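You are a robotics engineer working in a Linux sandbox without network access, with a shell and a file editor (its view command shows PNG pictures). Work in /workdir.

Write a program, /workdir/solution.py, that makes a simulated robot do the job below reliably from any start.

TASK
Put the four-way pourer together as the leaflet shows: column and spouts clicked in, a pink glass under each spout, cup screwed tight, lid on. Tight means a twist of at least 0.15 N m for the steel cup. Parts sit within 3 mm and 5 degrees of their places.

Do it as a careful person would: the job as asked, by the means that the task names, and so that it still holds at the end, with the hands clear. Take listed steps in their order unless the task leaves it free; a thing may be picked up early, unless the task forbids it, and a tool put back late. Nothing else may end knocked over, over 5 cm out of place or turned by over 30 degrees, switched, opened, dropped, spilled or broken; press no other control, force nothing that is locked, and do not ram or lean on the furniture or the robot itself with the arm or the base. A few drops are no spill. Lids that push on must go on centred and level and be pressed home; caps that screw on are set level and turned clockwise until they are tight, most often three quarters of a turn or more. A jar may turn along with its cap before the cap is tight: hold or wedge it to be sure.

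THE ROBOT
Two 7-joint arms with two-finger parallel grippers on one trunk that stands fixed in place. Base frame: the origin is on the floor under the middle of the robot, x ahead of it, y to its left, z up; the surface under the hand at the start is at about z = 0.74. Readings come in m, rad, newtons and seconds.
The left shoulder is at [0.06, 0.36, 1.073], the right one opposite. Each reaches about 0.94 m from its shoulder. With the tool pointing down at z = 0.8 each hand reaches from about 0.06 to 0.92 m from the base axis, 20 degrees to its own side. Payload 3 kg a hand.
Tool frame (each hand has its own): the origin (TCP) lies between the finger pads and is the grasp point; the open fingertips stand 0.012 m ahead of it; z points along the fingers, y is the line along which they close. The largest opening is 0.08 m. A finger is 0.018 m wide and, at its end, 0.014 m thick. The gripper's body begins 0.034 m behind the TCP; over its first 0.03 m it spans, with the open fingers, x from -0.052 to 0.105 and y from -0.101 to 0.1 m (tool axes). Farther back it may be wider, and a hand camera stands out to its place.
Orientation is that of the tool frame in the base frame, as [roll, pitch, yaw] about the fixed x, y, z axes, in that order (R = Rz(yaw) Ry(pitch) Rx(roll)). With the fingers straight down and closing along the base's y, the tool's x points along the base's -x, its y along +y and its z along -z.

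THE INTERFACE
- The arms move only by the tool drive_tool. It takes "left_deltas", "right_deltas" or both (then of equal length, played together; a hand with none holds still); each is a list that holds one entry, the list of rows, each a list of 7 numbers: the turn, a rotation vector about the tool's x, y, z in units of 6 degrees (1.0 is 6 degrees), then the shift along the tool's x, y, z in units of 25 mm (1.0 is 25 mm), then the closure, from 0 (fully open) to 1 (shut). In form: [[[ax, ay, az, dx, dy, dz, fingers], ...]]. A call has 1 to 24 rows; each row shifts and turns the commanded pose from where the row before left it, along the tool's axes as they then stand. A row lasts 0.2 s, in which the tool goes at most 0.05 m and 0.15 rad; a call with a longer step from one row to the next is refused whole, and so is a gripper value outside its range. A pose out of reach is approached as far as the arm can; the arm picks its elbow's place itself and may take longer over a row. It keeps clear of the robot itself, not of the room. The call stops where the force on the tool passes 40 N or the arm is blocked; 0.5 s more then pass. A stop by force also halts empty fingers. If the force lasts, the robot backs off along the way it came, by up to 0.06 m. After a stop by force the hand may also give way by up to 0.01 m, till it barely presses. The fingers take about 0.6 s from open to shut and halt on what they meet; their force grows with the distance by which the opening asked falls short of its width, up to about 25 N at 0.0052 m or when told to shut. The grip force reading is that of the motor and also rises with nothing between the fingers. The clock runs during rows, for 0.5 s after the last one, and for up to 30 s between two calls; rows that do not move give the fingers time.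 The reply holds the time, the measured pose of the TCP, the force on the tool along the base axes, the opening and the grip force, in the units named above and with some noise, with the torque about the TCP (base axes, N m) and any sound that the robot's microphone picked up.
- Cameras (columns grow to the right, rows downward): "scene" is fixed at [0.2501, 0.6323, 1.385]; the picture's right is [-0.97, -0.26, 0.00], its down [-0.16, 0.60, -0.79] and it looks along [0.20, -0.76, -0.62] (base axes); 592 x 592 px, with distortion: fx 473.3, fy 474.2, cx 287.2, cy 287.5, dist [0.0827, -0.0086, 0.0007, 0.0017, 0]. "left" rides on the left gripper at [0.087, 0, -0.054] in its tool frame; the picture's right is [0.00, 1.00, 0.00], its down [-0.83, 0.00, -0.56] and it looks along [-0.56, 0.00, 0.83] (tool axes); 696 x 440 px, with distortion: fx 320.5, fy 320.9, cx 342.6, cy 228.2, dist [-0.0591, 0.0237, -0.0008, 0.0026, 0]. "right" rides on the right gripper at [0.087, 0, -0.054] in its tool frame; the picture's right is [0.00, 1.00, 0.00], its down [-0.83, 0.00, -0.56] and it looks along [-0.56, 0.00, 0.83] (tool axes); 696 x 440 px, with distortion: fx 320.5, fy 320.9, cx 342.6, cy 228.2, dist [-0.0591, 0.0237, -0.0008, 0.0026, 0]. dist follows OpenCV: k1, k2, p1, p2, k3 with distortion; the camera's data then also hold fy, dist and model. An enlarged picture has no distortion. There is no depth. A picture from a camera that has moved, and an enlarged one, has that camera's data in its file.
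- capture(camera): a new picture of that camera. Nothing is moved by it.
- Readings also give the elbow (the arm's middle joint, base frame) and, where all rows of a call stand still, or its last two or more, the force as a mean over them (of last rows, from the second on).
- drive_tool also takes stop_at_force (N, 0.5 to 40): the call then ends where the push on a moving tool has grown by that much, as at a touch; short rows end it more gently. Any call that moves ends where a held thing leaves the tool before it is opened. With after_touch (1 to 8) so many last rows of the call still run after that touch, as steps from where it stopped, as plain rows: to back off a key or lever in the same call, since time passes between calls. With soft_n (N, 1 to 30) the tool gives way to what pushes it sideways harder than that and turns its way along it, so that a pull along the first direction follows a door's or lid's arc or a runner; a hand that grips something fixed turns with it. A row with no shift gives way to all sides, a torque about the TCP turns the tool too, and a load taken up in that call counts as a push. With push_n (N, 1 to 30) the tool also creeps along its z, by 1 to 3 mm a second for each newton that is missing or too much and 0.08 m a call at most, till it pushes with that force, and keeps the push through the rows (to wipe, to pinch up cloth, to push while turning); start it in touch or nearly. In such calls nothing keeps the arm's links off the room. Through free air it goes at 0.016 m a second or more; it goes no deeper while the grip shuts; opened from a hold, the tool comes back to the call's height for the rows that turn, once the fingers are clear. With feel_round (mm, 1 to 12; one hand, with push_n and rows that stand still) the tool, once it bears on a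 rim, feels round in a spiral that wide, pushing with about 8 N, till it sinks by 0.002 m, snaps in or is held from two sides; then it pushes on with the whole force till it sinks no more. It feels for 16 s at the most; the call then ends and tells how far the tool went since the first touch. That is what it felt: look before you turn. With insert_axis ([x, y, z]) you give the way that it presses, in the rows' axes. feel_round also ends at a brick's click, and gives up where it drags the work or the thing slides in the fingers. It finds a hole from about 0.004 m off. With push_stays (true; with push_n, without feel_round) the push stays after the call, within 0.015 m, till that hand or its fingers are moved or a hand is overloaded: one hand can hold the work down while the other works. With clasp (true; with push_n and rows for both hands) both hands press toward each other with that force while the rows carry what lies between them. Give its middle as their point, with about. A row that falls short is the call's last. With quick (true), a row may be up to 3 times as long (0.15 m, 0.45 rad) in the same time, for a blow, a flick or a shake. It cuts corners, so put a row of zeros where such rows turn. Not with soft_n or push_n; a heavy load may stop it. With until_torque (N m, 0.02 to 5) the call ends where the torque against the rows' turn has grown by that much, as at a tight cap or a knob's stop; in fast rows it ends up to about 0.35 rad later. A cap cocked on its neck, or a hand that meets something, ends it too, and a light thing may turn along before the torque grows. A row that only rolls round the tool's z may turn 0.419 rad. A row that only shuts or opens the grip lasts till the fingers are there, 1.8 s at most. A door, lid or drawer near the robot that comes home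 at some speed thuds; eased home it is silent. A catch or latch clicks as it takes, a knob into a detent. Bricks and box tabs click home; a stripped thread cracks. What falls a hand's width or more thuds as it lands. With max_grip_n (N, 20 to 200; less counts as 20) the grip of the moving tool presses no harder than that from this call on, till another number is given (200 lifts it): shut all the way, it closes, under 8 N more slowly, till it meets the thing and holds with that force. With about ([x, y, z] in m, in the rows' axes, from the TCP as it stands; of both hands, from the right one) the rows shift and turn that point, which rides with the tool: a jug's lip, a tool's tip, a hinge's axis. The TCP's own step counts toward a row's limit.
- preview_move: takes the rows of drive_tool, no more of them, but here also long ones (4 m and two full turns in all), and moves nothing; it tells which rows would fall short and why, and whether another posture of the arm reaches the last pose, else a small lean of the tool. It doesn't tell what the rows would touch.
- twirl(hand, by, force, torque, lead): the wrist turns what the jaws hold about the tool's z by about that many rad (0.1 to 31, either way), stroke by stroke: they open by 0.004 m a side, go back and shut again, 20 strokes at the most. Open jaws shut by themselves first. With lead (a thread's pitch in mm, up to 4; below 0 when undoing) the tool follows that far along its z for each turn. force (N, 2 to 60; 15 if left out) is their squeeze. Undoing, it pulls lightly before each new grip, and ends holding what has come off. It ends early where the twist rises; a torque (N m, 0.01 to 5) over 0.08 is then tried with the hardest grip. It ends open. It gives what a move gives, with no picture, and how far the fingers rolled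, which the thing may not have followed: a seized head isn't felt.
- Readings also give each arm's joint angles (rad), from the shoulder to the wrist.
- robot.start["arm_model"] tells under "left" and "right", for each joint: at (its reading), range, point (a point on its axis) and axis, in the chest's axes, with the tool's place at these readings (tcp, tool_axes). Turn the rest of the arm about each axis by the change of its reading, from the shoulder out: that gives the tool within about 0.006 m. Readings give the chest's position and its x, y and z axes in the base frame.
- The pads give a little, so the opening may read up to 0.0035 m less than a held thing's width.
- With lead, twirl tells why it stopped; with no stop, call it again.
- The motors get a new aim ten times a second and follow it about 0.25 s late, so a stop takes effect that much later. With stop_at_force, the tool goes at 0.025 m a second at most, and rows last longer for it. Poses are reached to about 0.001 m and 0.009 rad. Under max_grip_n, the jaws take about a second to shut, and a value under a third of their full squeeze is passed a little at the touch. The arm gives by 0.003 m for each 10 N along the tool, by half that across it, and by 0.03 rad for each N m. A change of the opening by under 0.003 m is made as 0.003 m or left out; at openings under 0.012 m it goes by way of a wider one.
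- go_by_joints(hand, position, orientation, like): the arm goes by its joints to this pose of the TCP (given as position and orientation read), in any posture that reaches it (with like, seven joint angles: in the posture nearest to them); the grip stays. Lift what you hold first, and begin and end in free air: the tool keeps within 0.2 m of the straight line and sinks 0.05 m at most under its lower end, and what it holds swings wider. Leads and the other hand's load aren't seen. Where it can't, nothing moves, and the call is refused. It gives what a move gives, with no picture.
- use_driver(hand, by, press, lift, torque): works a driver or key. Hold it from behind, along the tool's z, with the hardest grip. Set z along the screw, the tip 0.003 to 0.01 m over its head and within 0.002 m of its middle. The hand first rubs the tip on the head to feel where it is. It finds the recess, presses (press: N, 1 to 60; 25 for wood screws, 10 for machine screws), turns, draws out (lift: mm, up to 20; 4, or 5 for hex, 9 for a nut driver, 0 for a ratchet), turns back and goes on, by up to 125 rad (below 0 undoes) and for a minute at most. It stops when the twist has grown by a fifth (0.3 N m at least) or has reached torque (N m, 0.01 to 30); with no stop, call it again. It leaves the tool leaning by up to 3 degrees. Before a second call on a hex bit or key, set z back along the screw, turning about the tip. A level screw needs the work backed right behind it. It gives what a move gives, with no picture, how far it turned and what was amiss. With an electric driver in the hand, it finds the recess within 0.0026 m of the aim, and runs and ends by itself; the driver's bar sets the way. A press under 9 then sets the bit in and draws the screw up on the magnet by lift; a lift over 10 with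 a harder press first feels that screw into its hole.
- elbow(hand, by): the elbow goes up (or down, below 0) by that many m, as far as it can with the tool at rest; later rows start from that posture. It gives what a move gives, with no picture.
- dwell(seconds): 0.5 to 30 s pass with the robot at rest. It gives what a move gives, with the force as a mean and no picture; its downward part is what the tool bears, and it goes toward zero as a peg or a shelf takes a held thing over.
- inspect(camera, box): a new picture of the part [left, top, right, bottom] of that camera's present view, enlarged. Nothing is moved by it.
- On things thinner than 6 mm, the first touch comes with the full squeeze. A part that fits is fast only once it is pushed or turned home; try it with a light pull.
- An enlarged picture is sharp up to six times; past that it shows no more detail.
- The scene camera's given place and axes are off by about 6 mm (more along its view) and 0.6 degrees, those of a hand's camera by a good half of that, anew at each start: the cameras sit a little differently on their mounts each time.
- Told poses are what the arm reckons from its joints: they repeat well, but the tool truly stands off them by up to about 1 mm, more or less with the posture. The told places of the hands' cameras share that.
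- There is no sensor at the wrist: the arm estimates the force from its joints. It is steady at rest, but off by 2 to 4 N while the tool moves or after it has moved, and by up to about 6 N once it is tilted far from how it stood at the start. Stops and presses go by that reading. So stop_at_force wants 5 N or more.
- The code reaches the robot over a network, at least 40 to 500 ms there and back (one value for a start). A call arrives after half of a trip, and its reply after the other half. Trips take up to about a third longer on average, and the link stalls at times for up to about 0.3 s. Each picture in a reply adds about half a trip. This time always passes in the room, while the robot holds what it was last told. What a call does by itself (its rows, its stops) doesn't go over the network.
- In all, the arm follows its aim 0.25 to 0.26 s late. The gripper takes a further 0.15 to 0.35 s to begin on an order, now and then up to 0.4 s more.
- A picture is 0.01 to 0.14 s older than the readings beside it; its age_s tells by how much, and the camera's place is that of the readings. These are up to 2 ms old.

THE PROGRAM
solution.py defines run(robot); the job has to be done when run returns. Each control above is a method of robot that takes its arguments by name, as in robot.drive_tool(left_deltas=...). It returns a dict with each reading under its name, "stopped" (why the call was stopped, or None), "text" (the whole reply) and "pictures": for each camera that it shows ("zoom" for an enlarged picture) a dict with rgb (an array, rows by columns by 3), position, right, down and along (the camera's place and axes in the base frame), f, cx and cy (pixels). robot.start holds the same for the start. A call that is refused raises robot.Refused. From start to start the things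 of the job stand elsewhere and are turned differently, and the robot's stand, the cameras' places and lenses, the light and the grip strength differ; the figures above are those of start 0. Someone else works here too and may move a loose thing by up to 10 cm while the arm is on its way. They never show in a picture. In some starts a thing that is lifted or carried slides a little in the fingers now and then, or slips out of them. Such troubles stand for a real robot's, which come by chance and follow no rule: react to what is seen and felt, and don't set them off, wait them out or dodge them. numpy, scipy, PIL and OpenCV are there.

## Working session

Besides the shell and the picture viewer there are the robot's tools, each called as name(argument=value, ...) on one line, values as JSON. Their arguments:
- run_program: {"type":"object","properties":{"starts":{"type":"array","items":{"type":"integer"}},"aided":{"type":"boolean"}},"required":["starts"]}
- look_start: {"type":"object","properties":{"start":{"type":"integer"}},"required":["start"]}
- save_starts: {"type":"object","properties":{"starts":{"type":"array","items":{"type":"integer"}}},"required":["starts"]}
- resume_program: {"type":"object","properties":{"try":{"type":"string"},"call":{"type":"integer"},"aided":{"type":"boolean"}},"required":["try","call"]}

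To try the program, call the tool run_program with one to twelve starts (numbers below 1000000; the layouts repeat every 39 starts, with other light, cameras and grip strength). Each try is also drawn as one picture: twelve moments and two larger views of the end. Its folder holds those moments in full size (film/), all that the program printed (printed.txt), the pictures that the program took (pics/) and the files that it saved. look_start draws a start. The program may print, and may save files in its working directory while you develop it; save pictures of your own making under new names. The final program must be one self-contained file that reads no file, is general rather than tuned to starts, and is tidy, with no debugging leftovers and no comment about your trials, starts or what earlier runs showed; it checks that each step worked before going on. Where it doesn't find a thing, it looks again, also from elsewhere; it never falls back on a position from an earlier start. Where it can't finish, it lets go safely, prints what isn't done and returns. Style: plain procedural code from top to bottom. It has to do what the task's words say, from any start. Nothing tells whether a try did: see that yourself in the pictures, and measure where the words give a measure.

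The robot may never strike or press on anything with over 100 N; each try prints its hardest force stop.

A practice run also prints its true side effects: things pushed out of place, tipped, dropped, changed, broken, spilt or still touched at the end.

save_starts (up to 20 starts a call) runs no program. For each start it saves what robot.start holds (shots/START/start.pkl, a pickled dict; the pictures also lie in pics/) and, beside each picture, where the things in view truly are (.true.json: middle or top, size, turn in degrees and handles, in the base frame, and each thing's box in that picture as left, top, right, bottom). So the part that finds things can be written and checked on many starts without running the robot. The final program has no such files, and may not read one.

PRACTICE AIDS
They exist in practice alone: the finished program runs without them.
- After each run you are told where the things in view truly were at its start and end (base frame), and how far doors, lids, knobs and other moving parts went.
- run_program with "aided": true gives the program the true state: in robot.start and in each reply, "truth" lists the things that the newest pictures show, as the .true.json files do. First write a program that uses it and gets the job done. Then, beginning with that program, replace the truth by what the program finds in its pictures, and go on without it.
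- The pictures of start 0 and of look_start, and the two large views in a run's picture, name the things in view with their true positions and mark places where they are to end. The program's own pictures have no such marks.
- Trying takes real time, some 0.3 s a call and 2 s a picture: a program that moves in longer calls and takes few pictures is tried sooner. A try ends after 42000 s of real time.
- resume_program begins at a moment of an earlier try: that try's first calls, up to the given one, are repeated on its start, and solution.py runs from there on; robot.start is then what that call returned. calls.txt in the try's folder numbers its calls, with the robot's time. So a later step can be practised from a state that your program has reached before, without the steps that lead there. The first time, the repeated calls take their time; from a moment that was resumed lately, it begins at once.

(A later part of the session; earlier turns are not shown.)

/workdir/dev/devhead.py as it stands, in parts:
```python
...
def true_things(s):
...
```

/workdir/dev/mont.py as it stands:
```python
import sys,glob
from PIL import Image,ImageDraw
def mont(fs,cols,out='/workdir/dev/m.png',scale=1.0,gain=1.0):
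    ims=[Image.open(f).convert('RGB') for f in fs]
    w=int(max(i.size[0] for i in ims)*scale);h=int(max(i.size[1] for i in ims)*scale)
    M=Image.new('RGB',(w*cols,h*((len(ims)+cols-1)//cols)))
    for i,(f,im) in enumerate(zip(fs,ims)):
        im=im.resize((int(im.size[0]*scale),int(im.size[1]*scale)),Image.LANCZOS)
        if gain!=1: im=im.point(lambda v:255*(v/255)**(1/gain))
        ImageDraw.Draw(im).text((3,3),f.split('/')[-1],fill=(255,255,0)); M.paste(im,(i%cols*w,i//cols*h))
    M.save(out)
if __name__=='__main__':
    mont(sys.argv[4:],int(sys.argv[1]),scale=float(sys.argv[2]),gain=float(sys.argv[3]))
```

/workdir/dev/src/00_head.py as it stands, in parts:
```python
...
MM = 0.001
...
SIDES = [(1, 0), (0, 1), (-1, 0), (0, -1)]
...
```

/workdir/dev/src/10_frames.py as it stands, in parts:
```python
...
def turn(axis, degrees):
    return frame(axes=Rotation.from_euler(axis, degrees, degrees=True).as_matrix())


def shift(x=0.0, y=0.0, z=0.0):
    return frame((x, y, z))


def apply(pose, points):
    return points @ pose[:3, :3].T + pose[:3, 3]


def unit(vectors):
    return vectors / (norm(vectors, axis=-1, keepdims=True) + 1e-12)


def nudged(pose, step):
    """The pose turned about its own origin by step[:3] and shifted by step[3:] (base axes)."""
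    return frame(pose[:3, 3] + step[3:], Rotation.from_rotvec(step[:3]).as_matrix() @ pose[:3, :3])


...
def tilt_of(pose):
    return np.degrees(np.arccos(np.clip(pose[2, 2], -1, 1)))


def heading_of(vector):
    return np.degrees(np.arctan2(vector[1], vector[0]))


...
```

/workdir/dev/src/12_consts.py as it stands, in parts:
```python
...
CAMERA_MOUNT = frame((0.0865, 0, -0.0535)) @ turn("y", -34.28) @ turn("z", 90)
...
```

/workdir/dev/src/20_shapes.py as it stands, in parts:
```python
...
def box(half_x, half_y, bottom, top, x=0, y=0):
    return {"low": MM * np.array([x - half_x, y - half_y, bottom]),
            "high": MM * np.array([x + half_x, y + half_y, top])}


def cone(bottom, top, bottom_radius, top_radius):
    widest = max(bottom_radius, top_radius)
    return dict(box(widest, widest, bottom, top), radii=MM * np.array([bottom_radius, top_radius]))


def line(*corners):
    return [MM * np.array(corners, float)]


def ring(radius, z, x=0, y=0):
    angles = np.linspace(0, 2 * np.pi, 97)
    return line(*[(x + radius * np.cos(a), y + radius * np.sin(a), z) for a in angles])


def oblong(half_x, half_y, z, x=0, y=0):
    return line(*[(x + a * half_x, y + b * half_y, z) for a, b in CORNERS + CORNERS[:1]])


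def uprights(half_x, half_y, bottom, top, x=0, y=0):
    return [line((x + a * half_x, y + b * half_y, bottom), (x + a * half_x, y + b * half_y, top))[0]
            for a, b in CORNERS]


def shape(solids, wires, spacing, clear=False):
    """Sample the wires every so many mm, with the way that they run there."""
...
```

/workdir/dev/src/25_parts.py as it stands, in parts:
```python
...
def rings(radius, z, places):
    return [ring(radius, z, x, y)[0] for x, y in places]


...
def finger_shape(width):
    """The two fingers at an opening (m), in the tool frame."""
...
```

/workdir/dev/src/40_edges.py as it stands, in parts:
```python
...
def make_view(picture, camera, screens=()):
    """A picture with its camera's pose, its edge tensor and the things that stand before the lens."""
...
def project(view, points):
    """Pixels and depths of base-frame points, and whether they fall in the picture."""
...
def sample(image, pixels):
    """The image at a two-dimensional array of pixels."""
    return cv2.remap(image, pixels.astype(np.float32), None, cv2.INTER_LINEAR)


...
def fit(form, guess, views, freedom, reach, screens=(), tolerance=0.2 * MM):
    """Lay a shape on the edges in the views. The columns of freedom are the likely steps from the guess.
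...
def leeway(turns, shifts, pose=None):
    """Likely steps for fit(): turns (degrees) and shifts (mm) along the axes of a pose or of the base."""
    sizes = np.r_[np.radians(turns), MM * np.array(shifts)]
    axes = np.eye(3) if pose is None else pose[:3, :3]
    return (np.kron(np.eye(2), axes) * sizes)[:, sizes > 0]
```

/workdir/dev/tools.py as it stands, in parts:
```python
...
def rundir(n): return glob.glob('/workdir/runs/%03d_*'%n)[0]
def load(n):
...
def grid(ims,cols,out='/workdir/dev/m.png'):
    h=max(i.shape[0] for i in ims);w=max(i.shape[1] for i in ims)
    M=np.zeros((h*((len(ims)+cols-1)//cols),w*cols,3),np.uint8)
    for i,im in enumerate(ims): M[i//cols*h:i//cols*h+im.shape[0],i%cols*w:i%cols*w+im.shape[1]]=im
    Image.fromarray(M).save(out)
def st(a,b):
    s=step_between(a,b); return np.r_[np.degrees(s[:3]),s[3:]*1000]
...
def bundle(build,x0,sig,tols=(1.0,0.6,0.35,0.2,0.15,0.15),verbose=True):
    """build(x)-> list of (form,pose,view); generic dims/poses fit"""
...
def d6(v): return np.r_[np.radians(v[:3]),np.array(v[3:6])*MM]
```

```bash
cd /workdir/runs; grep -h mount 011_*/log.txt | cut -c1-100; ls 011_start38/pics/*.png | xargs -n1 basename | tr '\n' ' '; f(){ ls $1/pics/*_left.png $1/pics/*_right.png | sort | tail -6; }; python3 ../dev/mont.py 3 0.9 1.2 $(f 011_start38) $(f 011_start14 | head -1) $(f 011_start0 | head -1) $(f 011_start5 | head -1)
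```

```text
[20 28] mount right [ 0.17 -0.04 -0.01] [ 2.93 -1.88 -5.63] 0.175 0.433
[31 48] mount left [ 0.12 -0.08  0.21] [0.64 3.53 5.43] 0.154 0.303
[21 28] mount right [ 0.    0.07 -0.13] [-0.55 -4.13 -2.57] 0.144 0.315
[32 49] mount left [ 0.31 -0.08 -0.31] [-2.02  3.68 -1.06] 0.12 0.216
[20 30] mount right [-0.03  0.01 -0.03] [ 1.13 -1.22  0.8 ] 0.205 0.702
[31 49] mount left [ 0.23 -0.31  0.21] [ 0.06 -1.2  -0.5 ] 0.159 0.436
[21 35] mount right [ 0.71 -0.18 -0.23] [-1.53 -1.77  2.97] 0.298 0.754
[32 56] mount left [-0.18  0.15  0.27] [0.22 1.83 8.05] 0.205 0.532
[21 27] mount right [ 0.04  0.18 -0.05] [ 1.3  -0.54  4.99] 0.149 0.384
[32 47] mount left [-0.25  0.11  0.18] [0.28 2.54 1.19] 0.094 0.197
[21 29] mount right [ 0.15  0.07 -0.09] [ 1.79  2.47 -5.04] 0.341 1.596
[32 49] mount left [ 0.12  0.04 -0.05] [ 2.23 -0.62 -4.36] 0.139 0.269
[20 32] mount right [ 0.02  0.1  -0.27] [-2.46 -4.65  3.2 ] 0.346 1.116
[31 56] mount left [ 0.07 -0.21 -0.05] [ 0.66  2.72 -0.72] 0.187 0.6
[20 33] mount right [ 0.21  0.14 -0.12] [-2.26 -3.67  3.5 ] 0.28 1.003
[31 58] mount left [ 0.62 -0.11 -0.21] [ 2.39 -1.66 -7.32] 0.173 0.373
[21 30] mount right [ 0.08  0.38 -0.11] [ 3.55  2.93 -5.19] 0.367 0.974
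[32 50] mount left [0.3  0.01 0.05] [-0.75  3.71  6.99] 0.213 0.584
[21 29] mount right [ 0.16  0.17 -0.07] [-1.59  0.17 -0.65] 0.247 0.782
[32 46] mount left [ 0.33  0.   -0.28] [-3.05  1.   -2.5 ] 0.124 0.261
[20 33] mount right [ 0.04  0.3  -0.25] [-1.73 -0.81 -5.75] 0.258 0.609
[31 57] mount left [ 0.09 -0.15  0.1 ] [-1.41  0.59  4.24] 0.176 0.459
[20 28] mount right [-0.01 -0.21  0.1 ] [ 2.59 -0.88 -2.31] 0.246 0.813
[31 47] mount left [ 0.41 -0.15 -0.38] [-2.14  1.8  -1.16] 0.164 0.412
000_left.png 000_right.png 000_scene.png 003_left.png 006_left.png 010_right.png 012_right.png 015_zoom.png 017_zoom.png 020_zoom.png 022_zoom.png 025_zoom.png 029_zoom.png 031_zoom.png 034_zoom.png 036_zoom.png 039_zoom.png 042_left.png 045_left.png 049_right.png 052_right.png 054_right.png 057_right.png 
```

View /workdir/dev/m.png

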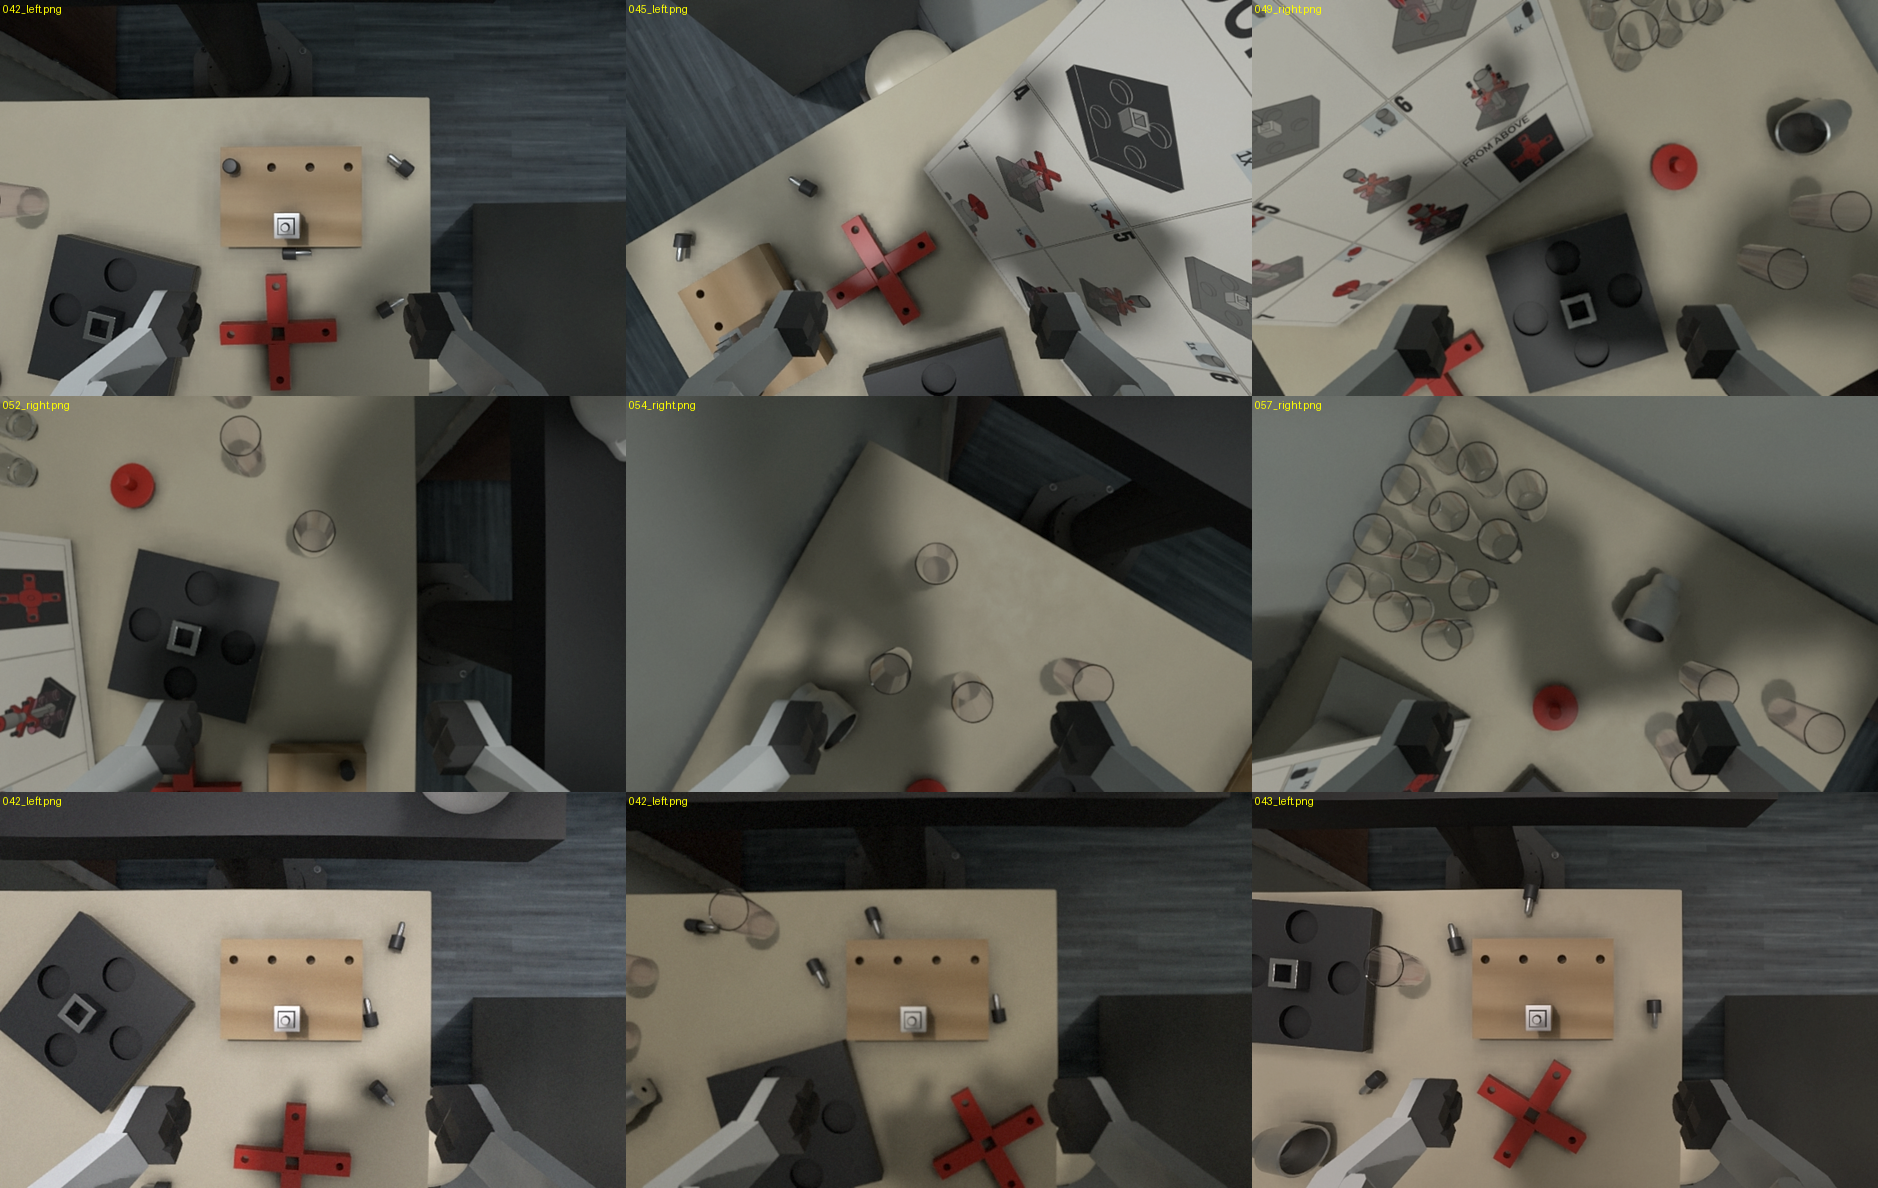

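```bash
cd /workdir/dev
cd ../runs/010_start3/pics; python3 /workdir/dev/mont.py 3 0.9 1.6 078_zoom.png 086_zoom.png 277_zoom.png 033_zoom.png 045_zoom.png 053_zoom.png 214_zoom.png 233_zoom.png 243_zoom.png
```

```text
(no output)
```

View /workdir/dev/m.png

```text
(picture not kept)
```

```bash
cd /workdir/dev; cat > t13.py <<'EOF'
exec(open('tools.py').read())
P,C=load(10); B={os.path.basename(p['file'])[:3]:p for p in P}
M={'left':CAMERA_MOUNT@nudged(np.eye(4),d6([.23,-.12,.08,-2.79,.52,-6.79])),'right':CAMERA_MOUNT@nudged(np.eye(4),d6([.28,.29,-.04,1.73,1.28,-1.31]))}
def V(n): p=B[n]; return make_view(p,p['tool']@M[p['hand']],[(finger_shape(p['width']),p['tool'])])
def go(mk,d0,dsig,items):
    vs=[V(n) for n,_ in items]; f=mk(d0); ps=[]
    for v,(n,g) in zip(vs,items):
        p,s=fit(f,g,[v],leeway((2,2,2),(2,2,1)),6*MM); ps.append(p)
    k=len(d0)
    def build(x):
        f=mk(x[:k]); return [(f,nudged(p,d6(x[k+6*i:k+6*i+6])),v) for i,(p,v) in enumerate(zip(ps,vs))]
    x,e=bundle(build,list(d0)+[0]*6*len(vs),list(dsig)+[1,1,1,2,2,2]*len(vs),tols=(.6,.35,.2,.15,.1,.1))
    print(x[:k],e[:k])
    for (n,g),(f,p,v) in zip(items,build(x)): print(' ',n,st(g,p),'along %.2f'%((p[:3,3]-g[:3,3])@unit(g[:3,3]-v['camera'][:3,3])*1000))
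def held(n,z,x=0): 
    T=B[n]['tool']; return shift(*T[:3,3])@turn('z',heading_of(T[:3,1])-90)@shift(-x*MM,0,-z*MM)
ly=lambda x,y,a: shift(x,y,.749)@turn('z',a)@turn('y',91)@shift(z=-.018)
sp=lambda d: shape([cone(0,d[1],d[0],d[2]),cone(d[1],d[3],d[2],d[2]),cone(d[3],d[4],d[6],d[6]),cone(d[4],36,d[6],d[5])],ring(d[0],0)+ring(d[6],d[3])+ring(d[6],d[4])+ring(d[5],36),1)
go(sp,[3,3,4.5,19,34.5,7.5,8.97],[.5]*6+[.02],[('060',ly(.453,-.0147,-38.8)),('086',ly(.569,-.009,188.5)),('078',shift(.378,.205,.7467)),('260',shift(.378,.205,.7467)),('277',shift(.507,-.214,.843)),('098',held('098',32,0)),('271',held('271',34.2))])
col=lambda d: shape([box(d[0],d[0],1,d[1]),box(12,12,d[1],d[2]),box(d[3],d[3],d[2],d[4]),box(d[5],d[5],d[4],d[6]),cone(d[6],110,3.8,3.8)],oblong(d[0],d[0],d[7])+uprights(d[0],d[0],d[7],d[1])+oblong(12,12,d[1])+uprights(12,12,d[1],d[2])+oblong(12,12,d[2])+uprights(d[3],d[3],d[2],d[4])+oblong(d[3],d[3],d[4])+oblong(d[5],d[5],d[6]),1.5)
go(col,[10,20,88,8,97,6.5,99,2],[.3,.01,1,.5,1,1,1,1],[('033',shift(.443,.136,.7455)),('053',shift(.51,-.154,.762)@turn('z',-3)),('045',held('045',80))])
cup=lambda d: shape([cone(0,d[1],d[0],d[0]),cone(d[1],d[2],d[0],d[3]),cone(d[2],70,d[3],d[5])],ring(d[0],0)+ring(d[0],d[1])+ring(d[5],70)+ring(d[4],70),2)
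go(cup,[17.5,14,32,28,25,27.9],[1,1,2,1,1,.05],[('214',shift(.647,-.322,.768)@turn('z',25)@turn('y',73)@shift(z=-.035)),('228',shift(.658,-.358,.74)),('233',shift(.658,-.358,.74)),('254',shift(.51,-.1535,.862)),('243',held('243',58))])
EOF
python3 t13.py
```

```text
share 0.54 rms 0.49
[ 3.25  2.8   4.61 18.74 34.47  7.32  8.97] [0.09 0.21 0.03 0.04 0.04 0.03 0.02]
  060 [-0.06 -0.09  0.22  0.49 -1.86 -0.19] along -1.13
  086 [ 0.01 -0.09 -0.3  -0.18 -0.36 -4.3 ] along 4.24
  078 [ 0.14 -0.23 -0.17  0.88 -0.71 -1.09] along 1.01
  260 [-0.02 -0.36  0.02  0.41 -1.05  0.7 ] along -1.09
  277 [1.39 0.09 0.02 0.44 0.63 2.18] along -1.33
  098 [-0.11 -0.19 -0.   -4.28  0.46  1.52] along 3.90
  271 [-0.3   0.42  0.04  0.35  0.03 -0.33] along 0.25
share 0.67 rms 0.29
[10.02 20.   87.46  8.   97.2   6.76 98.41  1.52] [0.08 0.01 0.26 0.02 0.27 0.03 0.27 0.26]
  033 [-0.12  0.26  0.38 -1.85 -0.38  2.03] along -2.60
  053 [-0.04  0.12  0.5  -0.99  0.56  2.  ] along -2.25
  045 [ 0.51  0.15  0.41 -0.58  0.22 -0.98] along 0.51
share 0.62 rms 0.39
[17.97 14.   32.   28.   24.86 27.94] [0.07 1.   2.   0.05 0.04 0.04]
  214 [ 0.81 -1.36 -0.97  1.88 -0.88 -0.67] along 0.47
  228 [-0.   -0.03  0.16  1.3   0.48  0.09] along -0.22
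  233 [-0.05  0.1   0.21  0.33  1.63  0.29] along 0.17
  254 [ 0.03  0.26  0.09 -0.6   0.32  0.68] along -0.84
  243 [-0.1   0.18  0.11  0.85  0.1   0.63] along -0.97
```

```bash
cd /workdir/dev; sed -i "s|^def rundir(n): .*|def rundir(n): return glob.glob('/workdir/runs/%03d_*'%n)[0] if isinstance(n,int) else '/workdir/runs/%03d_start%d'%n|" tools.py; cat > t14.py <<'EOF'
exec(open('tools.py').read()); exec(open('devhead.py').read())
def go(kind,hand,mk,d0,dsig):
    X=[]
    for s in (0,1,2,4,5,7,8,11,14,15,16,38):
        P,C=load((11,s)); M=pickle.load(open(rundir((11,s))+'/mount.pkl','rb'))[hand]
        g=[t for t in true_things(s) if t['kind']==kind][0]['pose']
        vs=[make_view(p,p['tool']@M,[(finger_shape(p['width']),p['tool'])]) for p in P if p['hand']==hand and 'zoom' in p['file']]
        p,sh=fit(mk(d0),g,vs,leeway((.3,.3,1),(1,1,1)),4*MM); k=len(d0)
        def build(x):
            f=mk(x[:k]); return [(f,nudged(p,d6(x[k:k+6])),dict(v,camera=v['camera']@nudged(np.eye(4),d6(x[k+6:k+12]+x[k+12+6*i:k+18+6*i])))) for i,v in enumerate(vs)]
        x,e=bundle(build,list(d0)+[0]*42,list(dsig)+[.1,.1,1,2,2,2]+[1,1,1,3,3,3]+[.05,.05,.05,.2,.2,.2]*5,tols=(.5,.3,.2),verbose=False)
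        print(s,x[:k],'pose',st(g,build(x)[0][1])[3:],'mount',x[k+6:k+12]); X.append(np.r_[x[:k],st(g,build(x)[0][1])[3:],x[k+6:k+12]])
    print(np.median(X,0))
go('foot','right',lambda d: shape([box(d[0],d[0],0,22),box(d[1],d[1],22,d[2])],oblong(d[0],d[0],22)+oblong(d[1],d[1],d[2])+oblong(d[3],d[3],d[2])+rings(d[4],d[6],[(d[5]*a,d[5]*b) for a,b in SIDES]),2.5),[90,17.2,42,10.3,21.25,60,22],[1]*7)
go('rack','left',lambda d: shape([box(d[0],d[1],0,25)],oblong(d[0],d[1],25)+oblong(d[0],d[1],d[2])+rings(d[3],25,[(d[4],d[5]*k) for k in(-1.5,-.5,.5,1.5)]),2.5),[60,85,0,5.4,-35,46],[1]*6)
EOF
time python3 t14.py
```

```text
0 [89.97 16.94 42.15 10.47 21.24 60.04 22.25] pose [0.16 0.1  0.05] mount [ 0.03  0.12 -0.22 -0.62  0.16  0.1 ]
1 [89.97 17.01 41.99 10.39 21.27 60.1  21.95] pose [ 0.13 -0.11  0.37] mount [ 0.   -0.06  0.09  0.3   0.    0.04]
2 [89.9  16.93 41.83 10.5  21.28 60.07 21.88] pose [-0.71  0.06  0.29] mount [-0.08 -0.11  0.14  0.57 -0.34 -0.06]
4 [90.04 16.87 42.06 10.52 21.37 60.03 22.15] pose [-1.5  -0.82  0.74] mount [-0.02  0.11  0.02 -0.6  -0.27  0.36]
5 [89.96 16.87 41.92 10.53 21.29 60.08 21.93] pose [-0.67  0.15  0.76] mount [-0.07 -0.04  0.07  0.23 -0.24 -0.17]
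7 [89.97 16.96 41.68 10.54 21.36 60.15 21.81] pose [0.48 0.27 1.3 ] mount [-0.09 -0.08  0.12  0.49 -0.47 -0.06]
8 [89.97 17.07 41.89 10.34 21.23 60.12 21.95] pose [ 0.47 -0.25  0.26] mount [ 0.01  0.1  -0.11 -0.5   0.1  -0.11]
11 [90.   16.96 42.11 10.43 21.24 60.1  22.24] pose [ 0.46 -0.59 -0.07] mount [ 0.03  0.03 -0.01 -0.17  0.09  0.2 ]
14 [90.04 16.98 41.99 10.45 21.25 60.14 22.05] pose [ 0.62 -0.21  0.45] mount [ 0.01 -0.02  0.03  0.12 -0.09  0.18]
15 [89.9  17.19 41.98 10.25 21.16 60.1  22.04] pose [ 0.52 -0.61  0.48] mount [-0.01  0.02 -0.07 -0.08  0.14 -0.2 ]
16 [89.98 16.96 41.74 10.55 21.29 60.14 21.83] pose [0.23 0.59 0.79] mount [-0.01  0.03 -0.02 -0.12 -0.07 -0.03]
38 [89.98 17.06 42.21 10.33 21.24 60.06 22.22] pose [-0.59  0.03 -0.75] mount [ 0.05  0.03 -0.05 -0.14  0.27  0.03]
[89.97 16.96 41.98 10.46 21.26 60.1  22.    0.19 -0.04  0.41 -0.    0.02  0.01 -0.1  -0.03 -0.  ]
0 [ 60.01  85.02  -0.06   5.25 -35.04  46.01] pose [0.27 0.35 1.64] mount [ 0.02 -0.04  0.13  0.22  0.02  0.16]
1 [ 59.98  84.97  -0.13   5.39 -35.03  45.99] pose [0.3  0.03 0.99] mount [ 0.03 -0.01  0.05  0.06  0.16  0.06]
2 [ 60.    85.    -0.18   5.39 -35.03  46.  ] pose [-0.64 -0.04  1.25] mount [ 0.03 -0.01  0.06  0.04  0.09  0.15]
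4 [ 60.    84.99  -0.21   5.27 -34.98  46.  ] pose [-0.74  0.73  0.61] mount [ 0.05 -0.01  0.    0.05  0.16  0.16]
5 [ 60.    85.01  -0.09   5.39 -35.02  46.02] pose [-0.23 -0.13  0.78] mount [ 0.01 -0.04  0.02  0.18  0.05 -0.06]
7 [ 60.01  84.99   0.05   5.32 -35.07  46.01] pose [-0.84 -0.27  0.09] mount [-0.   -0.02  0.06  0.12  0.   -0.  ]
8 [ 59.99  84.96  -0.29   5.35 -35.01  46.  ] pose [ 0.28 -0.3   1.62] mount [ 0.03 -0.04 -0.01  0.19  0.18  0.04]
11 [ 60.    85.    -0.16   5.37 -35.    46.02] pose [-0.03  0.21  0.51] mount [ 0.03 -0.02  0.05  0.13  0.1   0.1 ]
14 [ 60.01  85.03  -0.21   5.36 -35.01  46.04] pose [-0.57  0.2   1.92] mount [ 0.02 -0.06  0.07  0.25  0.05  0.1 ]
15 [ 59.98  84.97  -0.28   5.39 -35.02  45.98] pose [-0.19 -0.07  1.12] mount [ 0.01 -0.    0.02  0.01  0.06  0.06]
16 [ 59.97  84.96  -0.33   5.44 -35.    45.99] pose [ 0.21 -0.01  1.19] mount [ 0.03  0.06 -0.06 -0.31  0.13 -0.01]
38 [ 60.01  85.     0.05   5.37 -35.06  45.99] pose [-0.31  0.39  0.77] mount [ 0.02  0.03  0.03 -0.12  0.14 -0.05]
[ 60.    85.    -0.17   5.37 -35.02  46.    -0.21   0.01   1.05   0.02  -0.02   0.04   0.09   0.09   0.06]
real	0m31.321s
user	0m34.240s
sys	0m0.568s
```

```bash
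cd /workdir/dev; python3 - <<'EOF'
s=open('t13.py').read()
s=s[:s.index("sp=lambda")].replace("[1,1,1,2,2,2]","[1,1,1,2,2,.15]").replace(".749)",".7495)")
s+='''
sp=lambda d: shape([cone(0,d[1],d[0],d[2]),cone(d[1],d[3],d[2],d[2]),cone(d[3],d[4],d[6],d[6]),cone(d[4],d[7],d[6],d[5])],ring(d[0],0)+ring(d[6],d[3])+ring(d[6],d[4])+ring(d[5],d[7]),1)
for d0 in ([3,3,4.5,19,34.5,7.5,8.97,36],[3,2,4.5,19,33.5,7.5,8.8,35]):
  go(sp,d0,[.5]*8,[('060',ly(.453,-.0165,-38.8)),('086',ly(.569,-.009,188.5)),('078',shift(.378,.205,.7475)),('260',shift(.378,.205,.7472)),('277',shift(.507,-.214,.844)),('098',held('098',31.5,0)),('271',held('271',34.2))])
'''
open('t13b.py','w').write(s)
EOF
python3 t13b.py
```

```text
share 0.52 rms 0.54
[ 2.95  3.11  4.53 19.1  34.79  7.38  8.91 36.19] [0.08 0.17 0.02 0.06 0.06 0.02 0.01 0.06]
  060 [-0.01 -0.05  0.13  0.63 -0.08 -0.28] along -0.32
  086 [ 0.   -0.05 -0.38  0.15 -0.28 -1.64] along 1.65
  078 [-0.   -0.22 -0.19  1.   -0.7  -1.37] along 1.26
  260 [-0.1  -0.18 -0.09  0.25 -1.36  0.17] along -0.86
  277 [ 1.18  0.19 -0.07  0.39  0.18  1.2 ] along -0.83
  098 [-0.33 -0.34 -0.   -4.75  0.28  0.71] along 4.53
  271 [-0.36  0.49 -0.02  0.29 -0.79 -0.23] along -0.47
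share 0.51 rms 0.56
[ 3.    2.4   4.49 18.97 34.24  7.34  8.79 35.67] [0.1  0.24 0.02 0.06 0.07 0.03 0.01 0.07]
  060 [-0.09 -0.16  0.1   2.19 -1.13  0.87] along -2.52
  086 [ 0.03 -0.16 -0.27 -0.07 -0.25 -0.27] along 0.26
  078 [-0.09 -0.42 -0.14  1.38 -0.61  1.05] along -1.19
  260 [ 0.41 -0.33 -0.15  0.12 -1.8   1.52] along -2.22
  277 [ 0.66  0.22 -0.08  0.25 -1.95  3.43] along -3.89
  098 [ 0.11 -0.08  0.01 -7.51  0.31  0.72] along 7.25
  271 [ 1.68  0.47 -0.06  0.19 -2.17  1.38] along -2.54
```

```bash
cd /workdir/dev; cat >> tools.py <<'EOF'
def survey_views(s,run=11,calibrated=True):
    P,C=load((run,s)); M=pickle.load(open(rundir((run,s))+'/mount.pkl','rb'))
    return [make_view(p,p['tool']@(M[p['hand']] if calibrated else CAMERA_MOUNT),[(finger_shape(p['width']),p['tool'])]) for p in P if 'zoom' not in p['file']]
EOF
cat > t15.py <<'EOF'
exec(open('tools.py').read()); exec(open('devhead.py').read())
ims=[]
for s,i in ((38,5),(38,1),(5,1),(8,1)):
    v=survey_views(s)[i]; L=true_things(s)[2]['pose']
    x,y=np.mgrid[340:-20:-1,240:-240:-1]*MM
    im=sample(v['rgb'],project(v,apply(L,np.dstack([x,y,0*x])))[0]).copy()
    for a in range(0,301,50): im[340-a,:12]=(0,255,0)
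    for a in range(-200,201,50): im[-12:,240-a]=(0,255,0)
    ims.append(cv2.resize(im,None,fx=1.5,fy=1.5))
grid(ims,2)
EOF
python3 t15.py
```

```text
(no output)
```

View /workdir/dev/m.png

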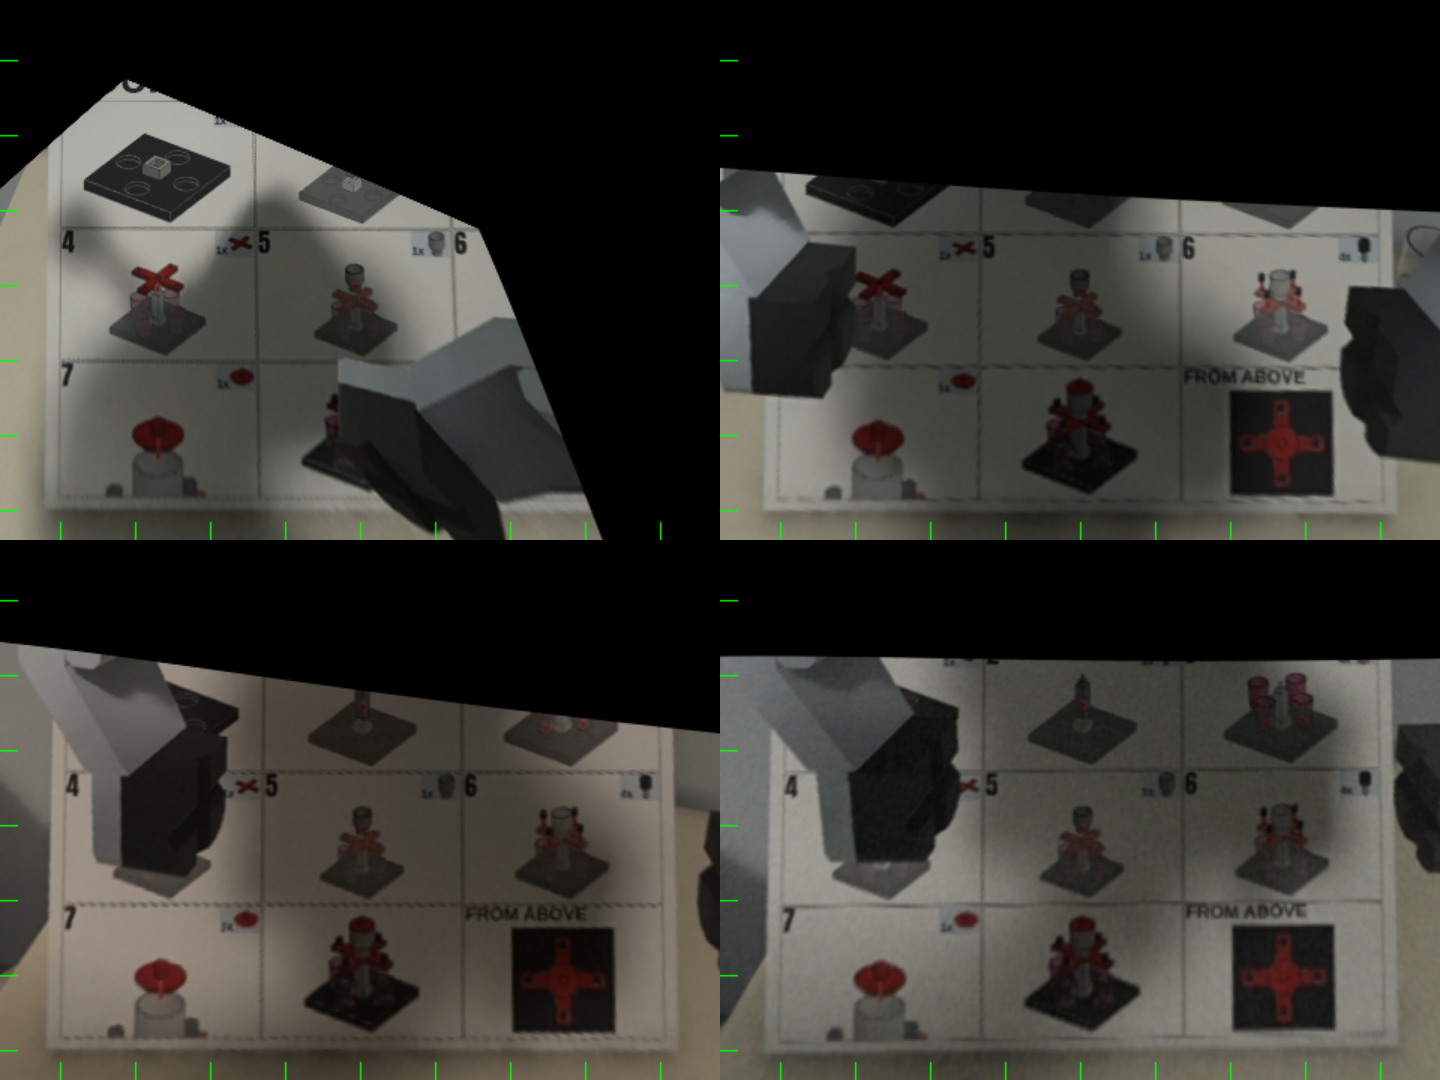

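```bash
cd /workdir/dev; cat > t15.py <<'EOF'
exec(open('tools.py').read()); exec(open('devhead.py').read())
mk=lambda d: shape([box(148.5, 210, -60, 0, x=148.5)], oblong(148.5, 210, 0, x=148.5)+ [line((x, -202, 0), (x, 202, 0))[0] for x in d[:2]]+ [line((7, y, 0), (260, y, 0))[0] for y in (-d[2], d[2])]+oblong(d[3],d[3],0,d[4],d[5]), 8)
for s in (38,5,8,2,4,7):
    vs=survey_views(s); L=true_things(s)[2]['pose']; d0=[96,183,67,34.5,47,-135]
    p,sh=fit(mk(d0),L,vs,leeway((0,2,1),(3,3,2),L),10*MM,tolerance=MM)
    x,e=bundle(lambda x:[(mk(x[:6]),nudged(p,d6(x[6:])),v) for v in vs],d0+[0]*6,[3]*6+[.1,1,1,3,3,3],tols=(2,1.5,1.5,1))
    q=nudged(p,d6(x[6:])); print(x[:6],tilt_of(q),q[2,3],st(L,q))
EOF
python3 t15.py
```

```text
share 0.66 rms 0.56
[  96.05  183.09   66.37   33.9    45.46 -134.46] 60.76542901155885 0.7451133896169592 [-0.06  1.23 -0.14 -0.89  1.41  2.11]
share 0.67 rms 0.55
[  96.4   182.9    66.98   34.04   46.13 -134.35] 61.09484707539591 0.7460571135892927 [-0.26  0.87 -0.08 -0.55  1.13  3.06]
share 0.66 rms 0.47
[  95.46  180.36   67.35   33.8    45.13 -135.32] 59.870386017323355 0.7462934497627299 [-0.27  2.12  0.3   0.05 -0.79  3.29]
share 0.58 rms 0.67
[  95.35  182.14   67.25   34.17   45.33 -132.59] 60.24556912830519 0.7448089105993676 [-0.31  1.73  0.44 -0.31 -1.81  1.81]
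share 0.56 rms 0.66
[  94.5   181.21   67.64   34.4    44.74 -133.82] 60.10224799040089 0.742739213013239 [-0.03  1.9   0.27 -0.45 -2.68 -0.26]
share 0.63 rms 0.67
[  94.68  182.29   66.95   34.29   45.96 -134.1 ] 60.14824391471694 0.7461998924925827 [-0.26  1.86  0.28 -0.45 -1.48  3.2 ]
```

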